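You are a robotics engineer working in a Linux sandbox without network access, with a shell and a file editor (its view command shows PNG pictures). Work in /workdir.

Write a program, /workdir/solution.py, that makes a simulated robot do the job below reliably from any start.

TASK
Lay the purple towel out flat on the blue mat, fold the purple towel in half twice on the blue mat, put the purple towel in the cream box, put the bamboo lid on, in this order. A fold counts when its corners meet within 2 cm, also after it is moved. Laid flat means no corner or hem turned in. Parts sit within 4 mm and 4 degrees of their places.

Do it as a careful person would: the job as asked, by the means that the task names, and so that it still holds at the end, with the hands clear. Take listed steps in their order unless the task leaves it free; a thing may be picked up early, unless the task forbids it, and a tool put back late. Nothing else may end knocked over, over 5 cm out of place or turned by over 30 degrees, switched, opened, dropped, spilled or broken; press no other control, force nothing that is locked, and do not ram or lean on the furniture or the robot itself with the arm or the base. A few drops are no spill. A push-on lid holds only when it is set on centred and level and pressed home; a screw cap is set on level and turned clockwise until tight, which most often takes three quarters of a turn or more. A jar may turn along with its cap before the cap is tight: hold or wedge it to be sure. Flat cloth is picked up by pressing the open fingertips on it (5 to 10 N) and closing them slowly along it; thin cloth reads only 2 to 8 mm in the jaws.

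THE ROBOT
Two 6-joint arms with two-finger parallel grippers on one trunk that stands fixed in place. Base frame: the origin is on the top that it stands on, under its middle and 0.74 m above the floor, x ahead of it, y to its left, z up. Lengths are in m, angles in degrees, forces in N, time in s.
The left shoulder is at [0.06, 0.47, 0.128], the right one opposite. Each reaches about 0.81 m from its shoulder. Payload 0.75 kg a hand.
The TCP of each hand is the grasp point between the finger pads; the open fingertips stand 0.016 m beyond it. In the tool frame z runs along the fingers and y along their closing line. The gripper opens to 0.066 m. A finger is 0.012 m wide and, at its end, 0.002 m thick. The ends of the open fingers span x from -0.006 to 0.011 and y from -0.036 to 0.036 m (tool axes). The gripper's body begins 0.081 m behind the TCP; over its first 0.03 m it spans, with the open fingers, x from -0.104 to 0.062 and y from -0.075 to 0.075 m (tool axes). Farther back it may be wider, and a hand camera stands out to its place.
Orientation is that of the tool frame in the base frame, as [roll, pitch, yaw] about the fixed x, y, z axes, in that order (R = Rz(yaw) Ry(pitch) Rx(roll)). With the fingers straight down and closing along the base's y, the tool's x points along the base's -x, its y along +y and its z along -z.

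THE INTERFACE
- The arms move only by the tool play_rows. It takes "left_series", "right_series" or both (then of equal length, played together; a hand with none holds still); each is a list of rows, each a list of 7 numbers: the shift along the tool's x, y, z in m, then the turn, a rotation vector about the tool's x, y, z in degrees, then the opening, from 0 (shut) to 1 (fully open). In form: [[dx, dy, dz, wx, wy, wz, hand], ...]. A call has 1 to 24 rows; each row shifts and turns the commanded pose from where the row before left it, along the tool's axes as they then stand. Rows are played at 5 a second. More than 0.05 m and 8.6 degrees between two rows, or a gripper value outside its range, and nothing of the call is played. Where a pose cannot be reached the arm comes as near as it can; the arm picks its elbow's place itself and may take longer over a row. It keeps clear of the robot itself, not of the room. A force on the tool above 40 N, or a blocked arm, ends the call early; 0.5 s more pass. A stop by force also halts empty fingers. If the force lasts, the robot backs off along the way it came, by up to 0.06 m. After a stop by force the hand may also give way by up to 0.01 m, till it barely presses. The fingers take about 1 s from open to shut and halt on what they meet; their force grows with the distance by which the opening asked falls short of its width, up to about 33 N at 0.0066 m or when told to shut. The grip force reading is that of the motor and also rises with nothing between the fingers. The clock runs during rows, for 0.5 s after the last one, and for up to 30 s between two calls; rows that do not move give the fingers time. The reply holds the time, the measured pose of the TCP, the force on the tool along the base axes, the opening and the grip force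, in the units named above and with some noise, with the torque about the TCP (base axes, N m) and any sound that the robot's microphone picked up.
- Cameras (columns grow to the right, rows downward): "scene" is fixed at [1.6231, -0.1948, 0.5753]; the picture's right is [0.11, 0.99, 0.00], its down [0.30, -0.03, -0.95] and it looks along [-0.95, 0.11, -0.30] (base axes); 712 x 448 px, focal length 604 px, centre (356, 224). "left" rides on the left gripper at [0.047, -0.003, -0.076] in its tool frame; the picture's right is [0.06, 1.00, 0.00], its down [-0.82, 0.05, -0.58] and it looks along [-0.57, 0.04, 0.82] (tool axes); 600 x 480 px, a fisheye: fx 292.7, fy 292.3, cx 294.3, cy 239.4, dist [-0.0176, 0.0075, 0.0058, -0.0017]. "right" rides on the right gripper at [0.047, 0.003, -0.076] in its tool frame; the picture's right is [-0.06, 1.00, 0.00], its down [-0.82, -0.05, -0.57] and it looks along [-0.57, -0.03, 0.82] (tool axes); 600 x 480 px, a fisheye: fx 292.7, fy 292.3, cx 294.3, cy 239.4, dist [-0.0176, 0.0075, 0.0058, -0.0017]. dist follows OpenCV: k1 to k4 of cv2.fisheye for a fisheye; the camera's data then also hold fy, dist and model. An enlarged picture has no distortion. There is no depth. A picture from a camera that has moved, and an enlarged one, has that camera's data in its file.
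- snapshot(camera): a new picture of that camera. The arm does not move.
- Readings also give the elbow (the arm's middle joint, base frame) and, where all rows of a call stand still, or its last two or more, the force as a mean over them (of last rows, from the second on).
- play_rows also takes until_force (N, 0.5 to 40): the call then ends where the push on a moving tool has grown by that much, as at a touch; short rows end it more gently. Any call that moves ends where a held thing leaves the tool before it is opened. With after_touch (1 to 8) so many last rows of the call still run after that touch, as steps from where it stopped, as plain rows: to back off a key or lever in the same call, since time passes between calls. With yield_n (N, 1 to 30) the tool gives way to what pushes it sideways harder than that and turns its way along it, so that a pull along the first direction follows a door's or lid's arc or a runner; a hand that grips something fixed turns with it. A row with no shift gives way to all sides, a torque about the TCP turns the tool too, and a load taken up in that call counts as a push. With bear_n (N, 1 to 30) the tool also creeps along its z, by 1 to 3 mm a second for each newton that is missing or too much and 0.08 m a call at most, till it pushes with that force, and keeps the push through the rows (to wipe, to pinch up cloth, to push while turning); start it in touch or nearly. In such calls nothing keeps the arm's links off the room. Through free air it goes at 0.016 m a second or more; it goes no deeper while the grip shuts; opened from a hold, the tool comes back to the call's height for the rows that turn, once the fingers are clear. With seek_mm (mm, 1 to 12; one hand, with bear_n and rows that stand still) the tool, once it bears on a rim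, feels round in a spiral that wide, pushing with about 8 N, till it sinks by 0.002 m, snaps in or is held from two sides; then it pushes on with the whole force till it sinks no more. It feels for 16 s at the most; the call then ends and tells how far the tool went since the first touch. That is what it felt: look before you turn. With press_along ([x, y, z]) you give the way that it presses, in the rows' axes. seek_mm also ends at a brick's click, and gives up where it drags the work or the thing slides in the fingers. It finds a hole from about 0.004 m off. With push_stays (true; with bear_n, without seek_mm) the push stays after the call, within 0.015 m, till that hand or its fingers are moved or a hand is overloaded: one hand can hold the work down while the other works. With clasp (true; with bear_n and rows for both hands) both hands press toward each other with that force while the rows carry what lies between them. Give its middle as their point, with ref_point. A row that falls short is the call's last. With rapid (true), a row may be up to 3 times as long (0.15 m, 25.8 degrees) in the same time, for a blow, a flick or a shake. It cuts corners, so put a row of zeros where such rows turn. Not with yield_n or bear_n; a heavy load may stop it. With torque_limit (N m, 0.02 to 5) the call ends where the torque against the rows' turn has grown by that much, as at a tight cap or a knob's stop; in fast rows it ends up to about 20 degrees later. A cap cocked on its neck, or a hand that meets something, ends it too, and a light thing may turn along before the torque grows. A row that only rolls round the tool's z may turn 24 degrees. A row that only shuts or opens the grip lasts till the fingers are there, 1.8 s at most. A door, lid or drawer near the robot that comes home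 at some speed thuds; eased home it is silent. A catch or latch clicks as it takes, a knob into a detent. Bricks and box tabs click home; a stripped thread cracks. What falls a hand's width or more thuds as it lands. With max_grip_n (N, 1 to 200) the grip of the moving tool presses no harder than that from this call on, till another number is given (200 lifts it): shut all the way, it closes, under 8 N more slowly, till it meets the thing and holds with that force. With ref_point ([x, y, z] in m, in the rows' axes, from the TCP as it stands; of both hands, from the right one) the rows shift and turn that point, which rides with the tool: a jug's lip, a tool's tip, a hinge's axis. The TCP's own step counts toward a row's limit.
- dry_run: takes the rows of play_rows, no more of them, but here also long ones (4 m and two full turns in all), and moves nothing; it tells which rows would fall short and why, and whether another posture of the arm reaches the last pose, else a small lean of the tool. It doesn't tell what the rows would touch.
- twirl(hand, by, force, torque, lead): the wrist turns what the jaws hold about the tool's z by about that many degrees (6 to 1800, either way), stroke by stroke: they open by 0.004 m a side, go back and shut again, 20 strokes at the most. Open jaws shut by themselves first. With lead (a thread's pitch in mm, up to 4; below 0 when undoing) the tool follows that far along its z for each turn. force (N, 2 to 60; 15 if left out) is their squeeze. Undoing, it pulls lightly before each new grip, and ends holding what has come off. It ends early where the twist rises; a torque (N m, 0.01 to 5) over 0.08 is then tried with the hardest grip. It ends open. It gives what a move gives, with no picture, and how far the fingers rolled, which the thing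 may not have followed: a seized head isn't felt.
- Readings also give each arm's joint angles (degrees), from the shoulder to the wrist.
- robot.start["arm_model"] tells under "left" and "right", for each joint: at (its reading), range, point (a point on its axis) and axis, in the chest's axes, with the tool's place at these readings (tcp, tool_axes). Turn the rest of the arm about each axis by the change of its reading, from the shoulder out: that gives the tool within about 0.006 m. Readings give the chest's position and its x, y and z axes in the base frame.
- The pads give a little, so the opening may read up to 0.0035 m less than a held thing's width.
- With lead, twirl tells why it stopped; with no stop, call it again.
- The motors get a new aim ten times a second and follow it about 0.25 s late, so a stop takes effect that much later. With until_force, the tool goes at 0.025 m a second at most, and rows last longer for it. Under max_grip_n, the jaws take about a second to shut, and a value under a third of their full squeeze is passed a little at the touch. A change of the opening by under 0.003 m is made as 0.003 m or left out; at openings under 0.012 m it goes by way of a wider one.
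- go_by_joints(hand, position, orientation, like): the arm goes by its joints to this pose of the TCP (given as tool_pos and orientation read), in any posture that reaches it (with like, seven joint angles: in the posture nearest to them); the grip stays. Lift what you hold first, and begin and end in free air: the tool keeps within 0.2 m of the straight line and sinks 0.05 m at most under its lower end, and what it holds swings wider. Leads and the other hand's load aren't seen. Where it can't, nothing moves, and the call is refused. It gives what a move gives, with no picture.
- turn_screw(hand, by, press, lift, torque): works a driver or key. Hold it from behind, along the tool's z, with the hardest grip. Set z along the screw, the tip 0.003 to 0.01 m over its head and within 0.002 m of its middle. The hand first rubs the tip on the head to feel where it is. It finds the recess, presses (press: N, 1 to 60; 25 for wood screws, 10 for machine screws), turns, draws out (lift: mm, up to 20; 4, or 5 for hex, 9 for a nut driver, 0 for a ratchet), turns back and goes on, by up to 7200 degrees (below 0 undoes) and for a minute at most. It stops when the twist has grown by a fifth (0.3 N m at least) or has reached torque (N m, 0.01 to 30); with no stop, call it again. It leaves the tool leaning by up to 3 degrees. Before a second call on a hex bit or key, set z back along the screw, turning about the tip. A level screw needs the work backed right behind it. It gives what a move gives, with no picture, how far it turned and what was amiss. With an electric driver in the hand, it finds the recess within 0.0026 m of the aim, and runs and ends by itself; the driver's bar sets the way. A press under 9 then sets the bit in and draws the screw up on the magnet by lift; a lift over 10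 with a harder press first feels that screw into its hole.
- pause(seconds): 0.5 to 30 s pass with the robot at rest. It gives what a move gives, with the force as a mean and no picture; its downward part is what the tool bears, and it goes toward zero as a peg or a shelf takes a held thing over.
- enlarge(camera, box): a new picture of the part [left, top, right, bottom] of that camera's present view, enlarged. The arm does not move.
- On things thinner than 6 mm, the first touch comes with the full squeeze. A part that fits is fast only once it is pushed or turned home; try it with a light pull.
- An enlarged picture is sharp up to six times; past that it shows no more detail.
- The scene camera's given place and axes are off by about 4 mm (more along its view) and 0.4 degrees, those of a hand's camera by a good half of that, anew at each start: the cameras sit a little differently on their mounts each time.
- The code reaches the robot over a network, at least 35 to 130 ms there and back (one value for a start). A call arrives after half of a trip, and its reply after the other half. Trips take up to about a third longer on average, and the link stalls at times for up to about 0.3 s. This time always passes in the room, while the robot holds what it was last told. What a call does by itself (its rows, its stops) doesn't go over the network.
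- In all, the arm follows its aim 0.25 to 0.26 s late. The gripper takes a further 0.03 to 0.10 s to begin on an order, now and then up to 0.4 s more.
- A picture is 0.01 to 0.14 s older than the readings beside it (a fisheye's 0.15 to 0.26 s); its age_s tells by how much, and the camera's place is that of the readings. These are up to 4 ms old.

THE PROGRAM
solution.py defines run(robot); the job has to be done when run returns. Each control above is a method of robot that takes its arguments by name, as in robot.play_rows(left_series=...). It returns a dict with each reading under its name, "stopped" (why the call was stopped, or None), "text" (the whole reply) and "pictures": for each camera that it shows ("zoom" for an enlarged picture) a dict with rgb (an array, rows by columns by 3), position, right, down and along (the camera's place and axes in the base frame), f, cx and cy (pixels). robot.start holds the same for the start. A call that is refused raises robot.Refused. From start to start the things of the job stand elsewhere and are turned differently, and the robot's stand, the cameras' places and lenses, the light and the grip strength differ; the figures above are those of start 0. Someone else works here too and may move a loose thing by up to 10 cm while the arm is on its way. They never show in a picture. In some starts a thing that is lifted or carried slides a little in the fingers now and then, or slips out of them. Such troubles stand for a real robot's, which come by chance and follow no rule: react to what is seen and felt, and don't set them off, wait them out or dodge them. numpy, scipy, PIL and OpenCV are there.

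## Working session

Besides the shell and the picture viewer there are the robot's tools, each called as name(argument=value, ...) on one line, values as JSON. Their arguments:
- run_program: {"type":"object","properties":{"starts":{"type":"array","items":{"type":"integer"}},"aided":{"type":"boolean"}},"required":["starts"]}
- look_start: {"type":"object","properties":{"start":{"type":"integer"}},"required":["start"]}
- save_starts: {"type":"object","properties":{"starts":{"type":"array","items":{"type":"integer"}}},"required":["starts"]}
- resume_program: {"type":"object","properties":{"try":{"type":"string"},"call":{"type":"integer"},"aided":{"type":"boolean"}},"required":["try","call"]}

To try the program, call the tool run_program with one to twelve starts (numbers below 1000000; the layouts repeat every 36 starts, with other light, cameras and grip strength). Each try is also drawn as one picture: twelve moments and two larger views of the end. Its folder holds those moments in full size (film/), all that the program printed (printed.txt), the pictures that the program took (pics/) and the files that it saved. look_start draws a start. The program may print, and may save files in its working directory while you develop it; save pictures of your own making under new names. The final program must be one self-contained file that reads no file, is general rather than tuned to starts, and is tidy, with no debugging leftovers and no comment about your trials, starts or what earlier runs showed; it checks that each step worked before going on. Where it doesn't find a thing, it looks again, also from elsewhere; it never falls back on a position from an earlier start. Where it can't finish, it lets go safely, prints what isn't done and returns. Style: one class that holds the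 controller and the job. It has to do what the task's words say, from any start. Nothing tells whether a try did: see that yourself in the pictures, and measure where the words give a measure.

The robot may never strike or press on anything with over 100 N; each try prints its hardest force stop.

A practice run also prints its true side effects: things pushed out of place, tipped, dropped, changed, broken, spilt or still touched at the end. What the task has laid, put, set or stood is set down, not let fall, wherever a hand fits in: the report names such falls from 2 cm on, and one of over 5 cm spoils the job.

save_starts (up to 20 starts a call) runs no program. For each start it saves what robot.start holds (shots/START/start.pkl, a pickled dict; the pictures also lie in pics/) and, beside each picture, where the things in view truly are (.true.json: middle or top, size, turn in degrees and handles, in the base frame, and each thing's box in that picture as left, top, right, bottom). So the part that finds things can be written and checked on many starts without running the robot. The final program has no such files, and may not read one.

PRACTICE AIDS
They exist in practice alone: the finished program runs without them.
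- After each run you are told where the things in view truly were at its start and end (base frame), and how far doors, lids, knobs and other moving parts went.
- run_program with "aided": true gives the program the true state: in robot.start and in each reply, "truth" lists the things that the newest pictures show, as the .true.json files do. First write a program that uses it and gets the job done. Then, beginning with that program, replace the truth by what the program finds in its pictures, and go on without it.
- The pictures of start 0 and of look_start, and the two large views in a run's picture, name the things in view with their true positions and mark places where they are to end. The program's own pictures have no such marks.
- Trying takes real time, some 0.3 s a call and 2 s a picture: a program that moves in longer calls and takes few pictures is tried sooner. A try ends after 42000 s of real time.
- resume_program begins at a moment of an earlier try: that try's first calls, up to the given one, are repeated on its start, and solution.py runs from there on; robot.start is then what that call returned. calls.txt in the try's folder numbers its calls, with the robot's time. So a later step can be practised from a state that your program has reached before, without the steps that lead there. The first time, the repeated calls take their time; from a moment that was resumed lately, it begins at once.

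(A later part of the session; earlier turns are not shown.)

```bash
cd /workdir; sed -n 1,420p dev/job.py
```

```text
class TowelJob:
    """Spreads the towel, folds it twice, puts it in the box and closes the box."""

    def __init__(self, robot):
        self.robot = robot
        self.reading = robot.start
        self.offsets = {hand: np.zeros(9) for hand in HANDS}
        self.doubt = {hand: np.diag(OFFSET_SPREAD**2) for hand in HANDS}
        self.mat_doubt = np.diag([0.025, 0.025, 0, 0, 0, 0])**2
        self.mounts = {hand: [] for hand in HANDS}
        self.cast = {}
        self.grip = {hand: 1.0 for hand in HANDS}
        self.holding = set()
        self.mat = self.box = self.box_seen = self.lid = self.load_at = None
        self.knob_offset = 0.0
        self.just_moved = False
        self.tried_tips = []
        self.area_before = 0.0
        self.layered = False
        self.overreach = [0.0, 0.0]
        self.undone = ["lay the towel flat", "fold it once", "fold it twice", "put it in the box", "put the lid on"]

    def run(self):
        steps = list(self.undone)
        try:
            self.find_mat()
            self.pack_towel(steps)
            self.close_box()
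            self.undone = []
        except (Setback, self.robot.Refused) as problem:
            print(f"Stopped: {problem}.")
        self.recover()
        print("Not done: " + ", ".join(self.undone) + "." if self.undone else "The job is done.")

    # ------------------------------------------------------------ moving

    def pose(self, hand):
        """The hand's pose: its reading, corrected by the joints' offsets."""
        tcp, axes = read_pose(self.reading, hand)
        error = error_model(hand, tcp, axes) @ self.offsets[hand]
        axes = rotation(error[3:]) @ axes
        return pose_of(hand, tcp + error[:3] + TCP_TO_TIP * axes[:, 2], axes)

    def aim(self, hand, pose):
        axes = axes_of(pose)
        tcp = pose[:3] - TCP_TO_TIP * axes[:, 2]
        error = np.zeros(6)
        for _ in range(2):
            error = error_model(hand, tcp - error[:3], rotation(-error[3:]) @ axes) @ self.offsets[hand]
        return with_sag(hand, *eased(hand, tcp - error[:3], rotation(-error[3:]) @ axes))

    def play(self, paths, **options):
        """One call through poses that have the grip as a seventh number."""
        series, longest = {}, LONGEST_ROW * (3 if options.get("rapid") else 1)
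        for hand, path in paths.items():
            tcp, axes = with_sag(hand, *read_pose(self.reading, hand))
            rows = series[hand + "_series"] = []
            for pose in path:
                next_tcp, next_axes = self.aim(hand, pose)
                row = np.array([(next_tcp - tcp) @ axes, Rotation.from_matrix(axes.T @ next_axes).as_rotvec(degrees=True)])
                row *= (longest / np.maximum(np.linalg.norm(row, axis=1), longest))[:, None]
                rows.append([*row.ravel().tolist(), float(np.clip(pose[6], 0, 1))])
                tcp, axes = tcp + axes @ row[0], axes @ rotation(np.radians(row[1]))
            self.grip[hand] = rows[-1][6]
        self.reading, self.just_moved = self.robot.play_rows(**series, **options), True
        if "right" in self.holding:
            self.load_at = self.pose("right")
        stopped = self.reading["stopped"]
        if stopped and "left the tool" not in stopped:
            raise Setback(stopped)
        lost = {hand for hand in self.holding if self.reading[hand + "_opening"] < 0.0012}
        if lost:
            self.holding -= lost
            raise Setback("the load slipped out of the fingers")

    def plan(self, ways, grip, step):
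        last = {hand: np.append(self.pose(hand), self.grip[hand] if grip is None else grip) for hand in ways}
        paths = {hand: [] for hand in ways}
        for goals in zip(*ways.values()):
            goals = {hand: np.append(goal[:6], last[hand][6]) for hand, goal in zip(ways, goals)}
            changes = [goals[hand] - last[hand] for hand in ways]
            count = 1 + int(max(max(np.linalg.norm(change[:3]) / step,
                                    (abs(change[3]) + np.linalg.norm(change[4:6])) / 8) for change in changes))
            for hand in ways:
                paths[hand] += list(np.linspace(last[hand], goals[hand], count + 1)[1:])
            last = goals
        return {hand: np.array(path) for hand, path in paths.items()}

    def move(self, ways, grip=None, step=0.04):
        """Lead each hand through its list of poses; the hands pass their waypoints together."""
        failures = 0
        while len(next(iter(ways.values()))):
            paths = self.plan(ways, grip, step)
            self.play({hand: path[:24] for hand, path in paths.items()})
            gaps = np.max([np.linalg.norm((path[:24, :6] - self.pose(hand)) * np.repeat([1, 0.002], 3), axis=1)
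                           for hand, path in paths.items()], axis=0)
            arrived = gaps[-1] < 0.03 and not self.reading["stopped"]
            failures += not arrived
            if failures > 3:
                raise Setback("a hand does not get to its place")
            done = len(gaps) if arrived else min(gaps.argmin() + 1, len(gaps) - 1)
            ways = {hand: path[done:] for hand, path in paths.items()}

    def settle(self, goals, within=0.0025):
        """Go to the poses, and again while the joints' friction leaves a hand short of its own."""
        for _ in range(3):
            self.move({hand: [goal] for hand, goal in goals.items()})
            if all(np.linalg.norm((self.pose(hand) - goal)[:3]) < within for hand, goal in goals.items()):
                break

    def travel(self, goals, grip=1.0):
        """Take empty hands to their poses, above all that stands on the table; an idle hand goes aside."""
        ways = {}
        for hand in HANDS:
            if hand in goals or hand not in self.holding:
                now, goal = self.pose(hand), goals[hand] if hand in goals else posture(hand, *PARKING[hand])
                ends = [pose if pose[2] > CLEAR_HEIGHT else posture(hand, pose[:2], CLEAR_HEIGHT, pose[3]) for pose in (now, goal)]
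                if hand in goals or np.linalg.norm((now - goal)[:3]) > 0.03:
                    ways[hand] = [*ends, goal]
        for hand, other in (HANDS, HANDS[::-1]):
            if len(ways) == 2 and np.linalg.norm((self.pose(hand) - ways[other][-1])[:2]) < 0.22:
                self.move({hand: ways.pop(hand)}, grip)
        if ways:
            self.move(ways, grip)

    def release(self, hands, grip, retreat=(0.0, 0.0, 0.05)):
        self.holding -= set(hands)
        self.play({hand: [[*self.pose(hand), grip]] for hand in hands})
        self.move({hand: [self.pose(hand) + [*retreat, 0, 0, 0]] for hand in hands})

    def recover(self):
        """Set down what the hands still hold, open them and take them out of the way."""
        for step in (self.bend_elbows, self.set_down, lambda: self.travel({})):
            try:
                step()
            except (Setback, self.robot.Refused) as problem:
                print(f"While clearing the hands: {problem}.")
                self.holding.clear()

    def bend_elbows(self):
        """An arm that is nearly straight stalls on its own friction in straight moves, but not by its joints."""
        for hand in HANDS:
            if self.reading[hand + "_joint angles"][3] < 20:
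                tcp = read_pose(self.reading, hand)[0]
                goal = tcp + 0.07 * unit(SHOULDER[hand] - tcp) + [0, 0, 0.05]
                self.reading = self.robot.go_by_joints(hand=hand, position=goal.tolist(), orientation=self.reading[hand + "_orientation"])

    def set_down(self):
        if self.holding and self.lid is not None:
            self.put_lid_back()
        elif self.holding:
            ways = {}
            for hand in self.holding:
                now = self.pose(hand)
                y = np.clip(now[1], *self.mat[1] + ([0.16, 0.25] if hand == "left" else [-0.11, -0.08]))
                x = self.mat[0] + (0.07 if now[0] < self.mat[0] else -0.1)
                ways[hand] = [posture(hand, (now[0], y), max(now[2], 0.08), now[3]), posture(hand, (x, y), 0.03, now[3])]
            self.move(ways)
            self.release(list(ways), 0.7)

    # ------------------------------------------------------------ looking

    def picture(self, camera):
        """Pictures lag behind the readings, so the arms come to rest first."""
        if self.just_moved:
            self.reading, self.just_moved = self.robot.pause(seconds=0.5), False
        picture = self.robot.snapshot(camera=camera)["pictures"][camera]
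        if camera not in self.cast:
            self.cast[camera] = colour_cast(make_view(picture))
        return make_view(picture, self.cast[camera])

    def look(self, hand, by_mat=True):
        """A picture of the hand's camera. The mat's lines in it tell the camera's place and the joints' offsets."""
        view = self.picture(hand)
        tcp, axes = read_pose(self.reading, hand)
        if self.reading[hand + "_opening"] > 0.0655 and tcp[2] > 0.2:
            shift = mount_shift(view, tcp, axes)
            if shift is not None:
                self.mounts[hand].append(shift)
        if self.mounts[hand]:
            view.at = view.at + axes @ np.median(self.mounts[hand], axis=0)
        model, doubt = error_model(hand, tcp, axes), self.doubt[hand]
        error, variance = model @ self.offsets[hand], model @ doubt @ model.T + np.diag(PLAY_SPREAD**2) + self.mat_doubt
        fit = fit_to_mat(view, tcp, error, variance, self.mat) if by_mat else None
        view.exact = fit is not None
        if view.exact:
            gain = doubt @ model.T @ np.linalg.inv(variance)
            self.offsets[hand] = self.offsets[hand] + gain @ (fit[0] - error)
            self.doubt[hand] = doubt - gain @ (variance - fit[1]) @ gain.T
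            mat_error = self.mat_doubt @ np.linalg.solve(variance, fit[0] - error)
            self.mat[:2] -= mat_error[:2]
            error, self.mat_doubt = fit[0] - mat_error, np.zeros((6, 6))
        return move_view(view, tcp, error)

    def find_mat(self):
        """Find the mat with the scene camera, and tie both hands' readings to it."""
        for _ in range(3):
            view = self.picture("scene")
            plan = from_above(view, mat_mask(view).astype(np.float32) - table_mask(view), 0.0, 2)
            self.mat, score = match_rectangle(plan, MAT_HALF, (0.2, 0.4, -0.4), WORKTOP, 0.0)
            if score > 0.35:
                break
            self.travel({})
        else:
            raise Setback("the mat is not in sight")
        loose = list(HANDS)
        for offset, height in (((-0.08, 0.0), 0.29), ((-0.02, 0.02), 0.24), ((-0.12, -0.02), 0.2)):
            sides = {"left": (0, 0.16), "right": (0, -0.19)}
            self.travel({hand: posture(hand, self.mat[:2] + offset + sides[hand], height, 0) for hand in HANDS})
            for hand in list(loose):
                if self.look(hand).exact:
                    loose.remove(hand)
            if not loose:
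                return
        raise Setback("a hand's camera does not make out the mat")

    def towel_spots(self):
        """Places to look for the towel: where the scene camera shows it, then all along the table."""
        view = self.picture("scene")
        mask = morph(from_above(view, towel_mask(view, 0.3), 0.01) > 0.5, cv2.MORPH_CLOSE, 9) & WORKTOP
        count, labels, stats, _ = cv2.connectedComponentsWithStats(mask.astype(np.uint8))
        spots = [self.mat[:2] + [0, side] for side in (0.0, 0.3, -0.3)]
        if count > 1 and stats[1:, 4].max() * CELL**2 > 0.004:
            spots.insert(0, PLAN[labels == 1 + stats[1:, 4].argmax()].mean(0))
        return spots

    def hand_for(self, spot):
        return "left" if spot[1] > self.mat[1] - MAT_HALF[1] + 0.05 else "right"

    def survey(self, height):
        """The towel's outline and creases, seen from as many places as it takes."""
        for spot in self.towel_spots():
            aims, views = {self.hand_for(spot): spot - [0.04, 0]}, []
            if abs(spot[1] - self.mat[1]) < 0.15:
                aims = {"left": spot + [-0.06, 0.13], "right": spot + [-0.06, -0.13]}
            while len(views) < 5:
                self.travel({hand: posture(hand, np.maximum(aim, [0.2, -1]), 0, 0, standoff=0.32) for hand, aim in aims.items()})
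                views += [self.look(hand) for hand in aims]
                towel = outline_of(views, height)
                if towel is None or towel.unseen.sum() < 8:
                    break
                unseen = towel.points[towel.unseen]
                missing = unseen[cKDTree([view.at[:2] for view in views]).query(unseen)[0].argmax()]
                aims = {self.hand_for(missing): missing}
            if towel is not None:
                towel.creases = max((creases_of(view, height) for view in views), key=len)
                return towel
        raise Setback("the towel is not in sight")

    def find_case(self, places, height, weights, refine, where, by_mat):
        """The pose of the box or the lid, seen from straight above it by the right hand."""
        for place in places:
            for _ in range(3):
                spot = place[:2] - 0.02 * heading(place[2])
                self.travel({"right": posture("right", spot, 0.255 + height, place[2])})
                view = self.look("right", by_mat)
                plan = from_above(view, np.where(in_sight(view), warmth(view) - 0.1, 0), height, 2)
                found, score = match_rectangle(np.where(where[::2, ::2], plan, -0.14), CASE_HALF, weights, where & WORKTOP, place[2])
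                if score < 0.05:
                    break
                if np.linalg.norm(found[:2] - place[:2]) > 0.035:
                    found[2] = place[2] + np.clip(found[2] - place[2], -25, 25)
                elif abs(found[2] - place[2]) < 12:
                    pose, hits = refine(view, np.array([*found[:2], height, found[2], 0, 0]))
                    if np.sort(hits)[1] > 0.5:
                        return pose, view
                place = found
        raise Setback("the box or the lid is not in sight")

    def places(self, known, sides):
        """Where to look for a thing (x, y, yaw): where it was last seen, then at these distances from the mat."""
        return ([] if known is None else [known[[0, 1, 3]]]) + [np.array([0.33, self.mat[1] + side, 0]) for side in sides]

    def find_box(self):
        self.box, view = self.find_case(self.places(self.box, (-0.36, -0.52, -0.2)), RIM_HEIGHT, (-0.6, 1.6, -1), fit_box,
                                        PLAN[..., 1] < self.mat[1] + MAT_HALF[1], True)
        self.box_seen = self.picture("scene")
        return view

    def lid_on_box(self):
        return self.lid is not None and depth_in(self.box, self.load_at[:2]) > -0.02

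    def find_lid(self):
        if self.lid_on_box():
            places, height, where = self.places(self.load_at, (-0.36,)), RIM_HEIGHT + PLATE, depth_in(self.box, PLAN) > -0.15
        else:
            places, height, where = self.places(self.lid, (-0.58, -0.42, -0.2)), PLUG + PLATE, depth_in(self.box, PLAN) < 0
        return self.find_case(places, height, (0.6, 0.4, -1), fit_lid, where, False)[0]

    def box_moved(self):
        """Whether the box's foot, as the scene camera sees it, has changed since the box was found."""
        before, now = self.box_seen, self.picture("scene")
        toward = (PLAN - self.box[:2]) @ unit(now.at[:2] - self.box[:2])
        band = (np.abs(depth_in(self.box, PLAN)) < 0.035) & (toward > 0.02)
        if self.lid is not None:
            band &= depth_in(self.lid, PLAN) < -0.04
        for view in (before, now):
            band &= from_above(view, in_sight(view) & ~morph(towel_mask(view, 0.2), cv2.MORPH_DILATE, 7)) > 0.99
        change = np.abs(from_above(now, warmth(now)) - from_above(before, warmth(before)))[band]
        return band.any() and np.mean(change > 0.1) > 0.1

    # ------------------------------------------------------------ the towel

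    def pack_towel(self, steps):
        """Look at the towel, take the step that its state calls for, and so on until it lies in the box."""
        folds = -1
        for _ in range(50):
            try:
                if self.box is None or self.box_moved():
                    self.find_box()
                    self.make_room()
                towel = self.survey(LAYER * 2**max(folds + 1, 0))
                folds = self.progress(towel, folds)
                self.undone = steps[folds + 1:]
                (self.spread, self.fold_across, self.fold_along, self.put_in_box)[folds + 1](towel)
                if folds == 2:
                    self.undone = steps[-1:]
                    return
            except Setback as problem:
                print(f"Trying again: {problem}.")
                self.recover()
        raise Setback("the towel does not come to lie as it should")

    def progress(self, towel, folds):
        """The number of good folds that the towel now has, at most one more than before; -1 unless it is flat."""
        quad, _ = quad_of(towel)
        overhang = (np.abs(quad - self.mat[:2]) - MAT_HALF).max()
        if folds >= 1 and has_size(towel, FOLDED_TWICE, 0.016):
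            return 2 if self.corners_meet(towel, {"right": 0}, 2) else -1
        if folds >= 0 and has_size(towel, FOLDED_ONCE, 0.012) and overhang < 0.06:
            return 1 if self.corners_meet(towel, {"left": 1, "right": 0}, 1) else -1
        square = abs(bearing(quad[1] - quad[0]) - 90) < 8
        return 0 if lies_flat(towel) and overhang < 0.004 and square and quad[:, 0].min() > 0.17 else -1

    def corners_meet(self, towel, indices, folds):
        """Look at the layers from just outside the quad's loose corners (an index for each hand).

        A top layer that falls short shows its edge; one that reaches too far makes the folded towel longer."""
        quad, top = quad_of(towel)[0], LAYER * 2**folds
        sides = {hand: np.array(sorted(quad[[index - 1, index - 3]] - quad[index], key=np.linalg.norm))
                 for hand, index in indices.items()}
        self.travel({hand: posture(hand, quad[index] + [0.032, -0.015] @ unit(sides[hand]), 0.095 + top, bearing(sides[hand][0]))
                     for hand, index in indices.items()})
        for hand, index in indices.items():
            gap = corner_gap(self.look(hand), quad[index], unit(sides[hand]), top)
            shown = max(gap[folds - 1], 0)
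            hidden = 2 * (np.linalg.norm(sides[hand][folds - 1]) - EVEN_FOLDS[folds - 1]) - shown
            if np.linalg.norm(gap) > MOST_GAP or hidden > 1.15 * MOST_GAP:
                self.overreach[folds - 1] += np.clip(0.4 * (shown - hidden), -0.006, 0.006)
                return False
        return True

    def found_again(self, hand, towel, spot, height):
        """A spot by the towel's outline, as the hand's camera now shows it from close by."""
        near = outline_of([self.look(hand)], height)
        shift = near and shift_between(towel, near, spot)
        if shift is None:
            raise Setback("the towel is not where it was")
        return spot + shift

    def pinch(self, towel, spots, grip, layers=1, tilt=0.0):
        """Press the open fingertips on the cloth and close them. Spots: a hand's place and yaw."""
        def pose(hand, height):
            spot, yaw = spots[hand]
            return swung(hand, posture(hand, spot, height, level_yaw(hand, spot, yaw), True), across(heading(yaw)) * tilt)

        hands, top = list(spots), LAYER * layers
        self.travel({hand: pose(hand, 0.05 + top) for hand in hands}, grip)
        spots = {hand: (self.found_again(hand, towel, spot, top), yaw) for hand, (spot, yaw) in spots.items()}
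        self.settle({hand: pose(hand, 0.012 + top) for hand in hands}, 0.003)
        self.move({hand: [pose(hand, 0.003 + 0.5 * top)] for hand in hands})
        rows = [grip] * (2 + 2 * layers) + [0]
        self.play({hand: [[*self.pose(hand), row] for row in rows] for hand in hands}, bear_n=4 + layers)
        self.holding |= set(hands)
        self.move({hand: [pose(hand, 0.04 + top)] for hand in hands}, grip=0)

    def pinch_edge(self, towel, left, right, way):
        """Take a long edge by its two ends; way is 1 for the far edge and -1 for the near one."""
        along = unit(right - left)
        inward = -way * across(along)
        self.pinch(towel, {"left": (left + EDGE_INSET * along + EDGE_BITE * inward, bearing(along)),
                           "right": (right - EDGE_INSET * along + EDGE_BITE * inward, bearing(-along))}, EDGE_GRIP)

    def pair(self, way, y, gap, yaws=(-90, 90)):
        """Poses for both hands, a gap apart, along a list of (x, height)."""
        return {hand: [posture(hand, (x, y + side * gap / 2), height, yaw, height < 0.015) for x, height in way]
                for hand, side, yaw in zip(HANDS, (1, -1), yaws)}

    def towel_place(self):
        """Where the flat towel is to lie: the x of its near edge and the y of its middle."""
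        right = max(-0.07, left_wall(self.box)[:, 1].max() + BOX_GAP, self.mat[1] - MAT_HALF[1] + 0.025)
        return np.clip(0.2, self.mat[0] - 0.168, self.mat[0] - 0.14), min(right + TOWEL_LENGTH / 2, self.mat[1] + LEEWAY)

    def make_room(self):
        """Nudge the box aside if it stands where the flat towel has to lie."""
        wall = left_wall(self.box)
        excess = np.clip(wall[:, 1] + BOX_GAP - (self.towel_place()[1] - TOWEL_LENGTH / 2), 0, 0.04)
        if excess.max() > 0.01:
            spot, out = np.average(wall, axis=0, weights=excess + 0.4 * excess.sum()), across(heading(self.box[3]))
            start, end = (posture("right", spot + away * out, 0.035, self.box[3])
                          for away in (0.02, -(excess.mean() + excess.max()) / 2))
            self.travel({"right": start}, 0)
            self.move({"right": [end, start]}, step=0.008)
            self.travel({}, 0)
            self.find_box()

    def spread(self, towel):
        """Lay the towel out by a long edge if one lies open; else lay it down by its diagonal, which opens one."""
        edges = open_edges(towel)
        if self.hand_for(towel.points.mean(0)) == "right" or self.layered and towel.area < 0.07:
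            self.shake_out(towel)
        elif edges and towel.area > min(1.05 * self.area_before, 0.85 * TOWEL_LENGTH * TOWEL_WIDTH):
            self.area_before = towel.area
            self.lay_out(towel, *min(edges, key=lambda edge: edge[0])[1:])
        else:
            self.area_before = 0.0
            yaw = self.hang_by_tip(towel)
            self.take_tail()
```

```bash
cd /workdir; sed -n 420,721p dev/job.py
```

```text
            self.take_tail()
            self.lay_by_diagonal(yaw)

    def lay_out(self, towel, left, right, way):
        """Hang the towel by a long edge and draw it down on the mat, outward (way 1) or inward (-1)."""
        self.pinch_edge(towel, left, right, way)
        near, y = self.towel_place()
        gap = min(np.linalg.norm(right - left) + 0.007, TOWEL_LENGTH) - 2 * EDGE_INSET
        end = near + TOWEL_WIDTH / 2 + way * (TOWEL_WIDTH / 2 - HELD_HEM)
        start = np.clip(end - way * 0.35, 0.13, 0.55)
        self.move(self.pair([((left[0] + right[0] + 2 * start) / 4, 0.23), (start, 0.32)], y, gap))
        curve = ((0.265, 0.24), (0.18, 0.19), (0.088, 0.115), (0.02, 0.04), (0.0, 0.012))
        self.move(self.pair([(end - way * rest, height) for rest, height in curve], y, gap))
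        self.release(HANDS, 0.5, (0, 0, 0.08))

    def shake_out(self, towel):
        """Lift the towel by its top layer, so that any folds fall open, and trail it down on the mat."""
        middle, yaw = towel.points.mean(0), 0.0
        hand, boxed = "left" if middle[1] > 0.2 else "right", depth_in(self.box, middle) > -0.05
        spots = np.linspace(towel.points[(towel.points @ [1 if boxed else -1, -1]).argmax()], middle, 12)
        depths = [cv2.pointPolygonTest(towel.points.astype(np.float32), spot.tolist(), True) for spot in spots]
        spot = spots[np.minimum(depths, 0.045).argmax()]
        if boxed:
            yaw, room = self.box[3], CASE_HALF - [0.06, 0.06]
            spot = self.box[:2] + turn(yaw)[:2, :2] @ np.clip((spot - self.box[:2]) @ turn(yaw)[:2, :2], -room, room)
        self.layered, self.area_before = False, 0.0
        self.travel({hand: posture(hand, spot, 0.075, yaw)}, EDGE_GRIP)
        self.play({hand: [[*self.pose(hand), row] for row in [EDGE_GRIP] * 23 + [0]]}, bear_n=5)
        self.holding.add(hand)
        y = self.mat[1] + (0.05 if hand == "left" else -0.06)
        trail = ((0.3, 0.49), (0.44, 0.42), (0.42, 0.3), (0.3, 0.15), (0.19, 0.04))
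        self.move({hand: [posture(hand, spot, 0.42, yaw), *(posture(hand, (x, y), height, yaw) for x, height in trail)]}, grip=0)
        self.release([hand], EDGE_GRIP)

    def hang_by_tip(self, towel):
        """Lift the towel by its sharpest tip, and trail its lowest corner out on the mat; gives the hand's yaw.

        That corner flares toward the side of the fingers where the cloth lay, so this side has to trail."""
        def merit(corner):
            tried = sum(np.linalg.norm(corner.at - tip) < 0.12 for tip in self.tried_tips[-2:])
            stretch = max(np.linalg.norm(corner.at - SHOULDER["left"][:2]) - 0.55, 0)
            return corner.sharpness - 0.3 * corner.inward[0] - tried - 5 * stretch

        tips = [corner for corner in corners_of(towel) if np.linalg.norm(corner.at - SHOULDER["left"][:2]) > 0.17]
        far = SimpleNamespace(at=towel.points[towel.points[:, 0].argmax()], inward=np.array([-1.0, 0.0]))
        tip = max(tips, key=merit, default=far)
        self.tried_tips.append(tip.at)
        yaw = wrap(bearing(tip.inward), 180)
        self.pinch(towel, {"left": (tip.at + 0.022 * tip.inward, yaw)}, 1.0)
        hold = -90 if heading(yaw) @ tip.inward > 0 else 85
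        lifted = (self.pose("left")[:2] + [0.3, 0.3]) / 2
        self.move({"left": [posture("left", lifted, 0.3, (yaw + hold) / 2),
                            *(posture("left", (0.27, y), 0.49, hold) for y in (0.22, 0.13, 0.04))]})
        length = hanging_length(self.picture("scene"), self.pose("left")[:3])
        if length < 0.36:
            self.move({"left": [posture("left", (0.29, y), height, hold) for y, height in ((0.1, 0.4), (0.16, 0.3), (0.42, 0.04))]})
            self.release(["left"], 0.7)
            self.layered = True
            raise Setback("the towel did not hang by a corner")
        trail = ((0.07, -0.02), (0.13, 0.005), (0.2, 0.04), (0.28, 0.11), (0.34, 0.18))
        self.move({"left": [posture("left", (0.27, y), length - drop, hold) for y, drop in trail]})
        return hold

    def take_tail(self):
        """With the right hand, take the corner that lies opposite the held one."""
        for attempt in range(3):
            self.travel({"right": posture("right", (0.25, -0.01), 0.17, 80)})
            tail = outline_of([self.look("right")], LAYER)
            if tail is None or tail.points[:, 1].min() > 0.21:
                raise Setback("the towel's free corner has not trailed out")
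            tip = tail.points[tail.points[:, 1].argmin()]
            inward = unit(self.pose("left")[:2] - tip)
            try:
                self.pinch(tail, {"right": (tip + (0.025 + 0.005 * attempt) * inward, bearing(inward))}, 1.0)
                return
            except Setback:
                if "left" not in self.holding or attempt == 2:
                    raise

    def lay_by_diagonal(self, yaw):
        """Lay the doubled towel down with a brisk start, so that both hanging corners trail."""
        y, yaws = self.towel_place()[1] + 0.035, (yaw, 90)
        self.move(self.pair([(0.28, 0.27)], y, 0.36, yaws))
        self.move(self.pair([(0.18, 0.3), (0.14, 0.275)], y, 0.405, yaws))
        sweep = ((0.22, 0.235), (0.28, 0.18), (0.32, 0.13), (0.35, 0.09), (0.375, 0.06), (0.4, 0.04), (0.42, 0.025), (0.435, 0.02))
        self.play({hand: [[*pose, 0] for pose in way] for hand, way in self.pair(sweep, y, 0.405, yaws).items()}, rapid=True)
        self.release(HANDS, 0.6, (0, 0, 0.07))

    def fold_across(self, towel):
        """Fold the far edge onto the near one, with a hand at either corner."""
        def arc(stages):
            return {hand: [swung(hand, posture(hand, starts[hand] + share * (goals[hand] - starts[hand]), height, yaws[hand]), lean * outward)
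                           for share, height, lean in stages] for hand in HANDS}

        near_right, near_left, far_left, far_right = quad_of(towel)[0]
        self.layered = True
        self.pinch_edge(towel, far_left, far_right, 1)
        starts = {hand: self.pose(hand)[:2] for hand in HANDS}
        along = unit(near_right - near_left)
        outward = across(along)
        yaws = {"left": bearing(along), "right": bearing(-along)}
        corners = {"left": near_left + 0.018 * outward, "right": near_right + 0.018 * outward}
        offsets = {hand: (hem - self.overreach[0]) * outward + (0.011 + side * EDGE_INSET) * along
                   for hand, side, hem in zip(HANDS, (1, -1), (HELD_HEM - 0.003, HELD_HEM - 0.008))}
        goals = {hand: corners[hand] + offsets[hand] for hand in HANDS}
        try:
            self.move(arc([(0.2, 0.06, 0), (0.6, 0.07, 5)]))
            for hand in HANDS:
                goals[hand] = corner_near(self.look(hand), corners[hand], LAYER) + offsets[hand]
            self.move(arc([(0.8, 0.052, 24)]))
            self.settle({hand: way[0] for hand, way in arc([(1, 0.02, 30)]).items()}, 0.006)
        except Setback:
            back = {hand: way for hand, way in arc([(0.5, 0.09, 0), (-0.08, 0.02, 0)]).items() if hand in self.holding}
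            if back:
                self.move(back)
                self.release(list(back), 0.5)
            raise
        self.release(HANDS, 0.4, (*-0.02 * outward, 0.04))

    def fold_along(self, towel):
        """Fold the left end onto the right one, having drawn the towel clear of the box if need be."""
        near_right, near_left, far_left, far_right = quad_of(towel)[0]
        along = unit(near_right + far_right - near_left - far_left)
        outward, yaw = across(along), bearing(across(along))
        start = near_left + FOLD_INSET * unit(far_left - near_left) + EDGE_BITE * along
        room = -depth_in(self.box, near_right + np.outer([0.03, 0.09], outward)).max()
        draw = np.clip(STACK_ROOM - room, 0, 0.08)
        self.pinch(towel, {"left": (start, yaw)}, EDGE_GRIP, 2, -6)
        corner = near_right - (0.018 + draw) * along
        if draw > 0:
            start = start - draw * along
            self.move({"left": [posture("left", start, 0.04, yaw)]})
        goal = corner + (FOLD_INSET + 0.003) * outward + (self.overreach[1] - 0.034) * along
        self.move({"left": [posture("left", start + share * (goal - start), height, yaw)
                            for share, height in ((0.12, 0.06), (0.3, 0.11), (0.62, 0.12))]})
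        goal += corner_near(self.look("left"), corner, 2 * LAYER) - corner
        self.move({"left": [posture("left", goal - back * along, height, yaw)
                            for back, height in ((0.04, 0.1), (0.015, 0.075), (0.004, 0.05))]})
        self.settle({"left": posture("left", goal, 0.026, yaw)})
        self.let_down("left", -along, 0.006, (0.04, -10))
        self.move({"left": [self.pose("left") + [*ahead * along, rise, 0, 0, 0] for ahead, rise in ((0, 0.012), (0.015, 0.05))]})

    def inner_tip(self, hand, opening):
        here = self.pose(hand)
        return here[:3] + opening / 2 * axes_of(here)[:, 1]

    def let_down(self, hand, inward, held, end, lowest=0.0):
        """Open to an end (opening, tilt): the inner finger stays on the cloth while the outer one lets its edge down."""
        pin = np.maximum(self.inner_tip(hand, held), [-1, -1, lowest])
        stages = np.linspace((held, self.pose(hand)[4:] @ inward), end, 10)[1:]
        self.holding.clear()
        self.play({hand: [pinning(pin, inward, *stage) for stage in stages]})
        return pin

    def scoop(self, towel, edge, inward):
        """Pin the stack with the right hand's inner finger, and slide the outer one under its edge."""
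        def pose(height):
            return pinning(np.array([*edge + 0.054 * inward, height]), inward, FULL_OPENING, SCOOP_TILTS[0])[:6]

        self.travel({"right": pose(0.08)})
        edge = edge + (self.found_again("right", towel, edge, 0.018) - edge) @ inward * inward
        self.settle({"right": pose(0.036)}, 0.003)
        self.move({"right": [pose(4 * LAYER)]})
        self.play({"right": [[*self.pose("right"), 1.0]] * 4}, bear_n=6)
        pin = self.inner_tip("right", FULL_OPENING)
        rows = [pinning(pin, inward, *stage) for stage in zip(np.linspace(FULL_OPENING, STACK_HELD, 13), SCOOP_TILTS)][1:]
        self.play({"right": [*rows, [*rows[-1][:6], 0]]}, bear_n=6)
        self.holding.add("right")

    def carry_stack(self, origin, inward, stages):
        """Lead the stack's held end through stages: how far inward of the origin, and how high."""
        poses = [posture("right", origin + ahead * inward, height, bearing(inward) - 90) for ahead, height in stages]
        self.move({"right": [swung("right", pose, CARRY_TILT * inward) for pose in poses]}, grip=0)

    def release_stack(self, inward):
        pin = self.let_down("right", inward, STACK_HELD, (FULL_OPENING, 9), 0.03)
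        self.move({"right": [pinning(pin + [0, 0, rise], inward, FULL_OPENING, 2) for rise in (0.003, 0.06)]})

    def put_in_box(self, towel):
        """Lift the folded towel by its open end and lay it in the box, the closed end first."""
        near_right, near_left, far_left, far_right = quad_of(towel)[0]
        inward = unit(near_left + far_left - near_right - far_right)
        edge = near_right + STACK_INSET * unit(far_right - near_right)
        home = edge + 0.08 * inward
        self.find_box()
        way = -heading(self.box[3])
        middle = self.box[:2] + 0.006 * across(way)
        self.scoop(towel, edge, inward)
        self.carry_stack(home, inward, [(-0.028, 0.055)])
        if self.reading["right_opening"] < STACK_LEAST:
            self.carry_stack(home, inward, LAYING[-1:])
            self.release_stack(inward)
            raise Setback("the fingers did not catch all layers")
        self.carry_stack(home, inward, [(-0.01, 0.08), (0.04, 0.16), (0.04, 0.25)])
        for stages in (LAYING[:2], LAYING[2:4]):
            self.carry_stack(middle, way, stages)
            moved = self.box_moved()
            if moved or self.reading["right_opening"] < STACK_LEAST:
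                self.carry_stack(middle, way, LAYING[:1])
                self.carry_stack(home, inward, LAYING)
                self.release_stack(inward)
                raise Setback("the box was moved" if moved else "a layer slipped out of the fingers")
        self.carry_stack(middle, way, LAYING[4:])
        self.release_stack(way)
        towel = outline_of([self.find_box()], 0.004 + 4 * LAYER)
        if towel is None or depth_in(self.box, towel.points).min() < -0.002:
            raise Setback("the towel does not lie inside the box")
        if not (has_size(towel, FOLDED_TWICE[::-1], 0.02) and self.corners_meet(towel, {"right": 3}, 2)):
            raise Setback("the folds came apart in the box")

    # ------------------------------------------------------------ the lid

    def close_box(self):
        for _ in range(5):
            try:
                if self.lid_on_box():
                    self.grip_knob(self.find_lid())
                    self.put_lid_back()
                self.put_lid_on()
                return
            except Setback as problem:
                print(f"Trying again: {problem}.")
                self.recover()
        raise Setback("the lid does not go on")

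    def put_lid_on(self):
        """Measure the box from close above it, fetch the lid, seat it, and check it from the same place."""
        self.find_box()
        over_box = posture("right", self.box[:2], LID_CARRY, self.box[3])
        self.travel({"right": over_box})
        self.box, hits = fit_box(self.look("right"), self.box, 2.0)
        if np.sort(hits)[1] < 0.3:
            raise Setback("the box is not where it was")
        self.lid = self.grip_knob(self.find_lid())
        self.move({"right": [self.lid + [0, 0, LID_CARRY - self.lid[2], 0, 0, 0], over_box]})
        seated = self.box + [0, 0, PLATE, 0, 0, 0]
        seat = self.held_lid()(seated)
        if self.box_moved():
            raise Setback("the box was moved")
        self.settle({"right": seat + [0, 0, PLUG + 0.007, 0, 0, 0]}, 0.002)
        downhill = np.zeros(2)
        for _ in range(4):
            self.work_in(0.006 * downhill, seat[2])
            self.move({"right": [over_box]}, grip=1.0)
            lid, hits = fit_lid(self.look("right", False), seated)
            off = lid - seated
            if np.sort(hits)[1] < 0.3:
                break
            if off[2] < 0.0025 and np.linalg.norm(off[4:]) < 1.0:
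                return
            downhill = -unit(off[4:])
            self.grip_knob(lid)
            seat[2] = seated[2] + KNOB_GRIP
        raise Setback("the lid did not sink into its seat")

    def grip_knob(self, lid):
        """Take the lid by its knob; gives the lid's pose as seen from close by."""
        self.travel({"right": lid + [0, 0, 0.055, 0, 0, 0]})
        lid, hits = fit_lid(self.look("right", False), lid)
        if np.sort(hits)[1] < 0.3:
            raise Setback("the lid is not where it was")
        self.settle({"right": lid + [0, 0, KNOB_GRIP, 0, 0, 0]})
        self.knob_offset = (lid - self.pose("right"))[:2] @ heading(lid[3])
        self.play({"right": [[*self.pose("right"), 0]]})
        if not 0.015 < self.reading["right_opening"] < 0.034:
            self.release(["right"], 1.0)
            raise Setback("the fingers missed the knob")
        self.holding.add("right")
        return lid

    def held_lid(self):
        """A function that gives the hand's pose for a pose of the lid, as the lid now sits in the fingers."""
        view, hand = self.look("right", False), self.pose("right")
        guess = hand + [*self.knob_offset * heading(hand[3]), -KNOB_GRIP, 0, 0, 0]
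        lid, hits = fit_rectangle(view, view.red - view.blue, CASE_HALF, guess,
                                  np.array([0.001, 0.001, 0.005, 3, 4, 4]), (0.025, 0.01, 0.004), 0.02)
        if np.sort(hits)[1] < 0.1:
            raise Setback("the lid cannot be made out in the hand")
        offset, twist = (hand - lid)[:3] @ axes_of(lid), axes_of(lid).T @ axes_of(hand)
        return lambda goal: pose_of("right", goal[:3] + axes_of(goal) @ offset, axes_of(goal) @ twist)

    def work_in(self, shift, height):
        """Circle the lid under a light push until its plug sinks into the box, and let go of it."""
        for radius in (0.008, 0.013):
            circle = [shift + radius * heading(self.box[3] + angle) for angle in range(0, 421, 30)]
            here = self.pose("right")
            self.play({"right": [[*(here + [*spot, 0, 0, 0, 0]), 0] for spot in [(0, 0)] * 5 + circle + [shift] * 3]}, bear_n=3)
            if abs(self.pose("right")[2] - height) < 0.005:
                self.release(["right"], 0.6, (0, 0, 0.035))
                return
        raise Setback("the lid does not find its seat")

    def put_lid_back(self):
        now = self.pose("right")
        above = np.array([*now[:2], LID_CARRY, now[3], 0, 0]), self.lid + [0, 0, LID_CARRY - self.lid[2], 0, 0, 0]
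        self.move({"right": [*above, self.lid + [0, 0, 0.03, 0, 0, 0]]})
        self.settle({"right": self.lid + [0, 0, KNOB_GRIP + 0.002, 0, 0, 0]}, 0.004)
        self.release(["right"], 0.6)


def run(robot):
    TowelJob(robot).run()
```

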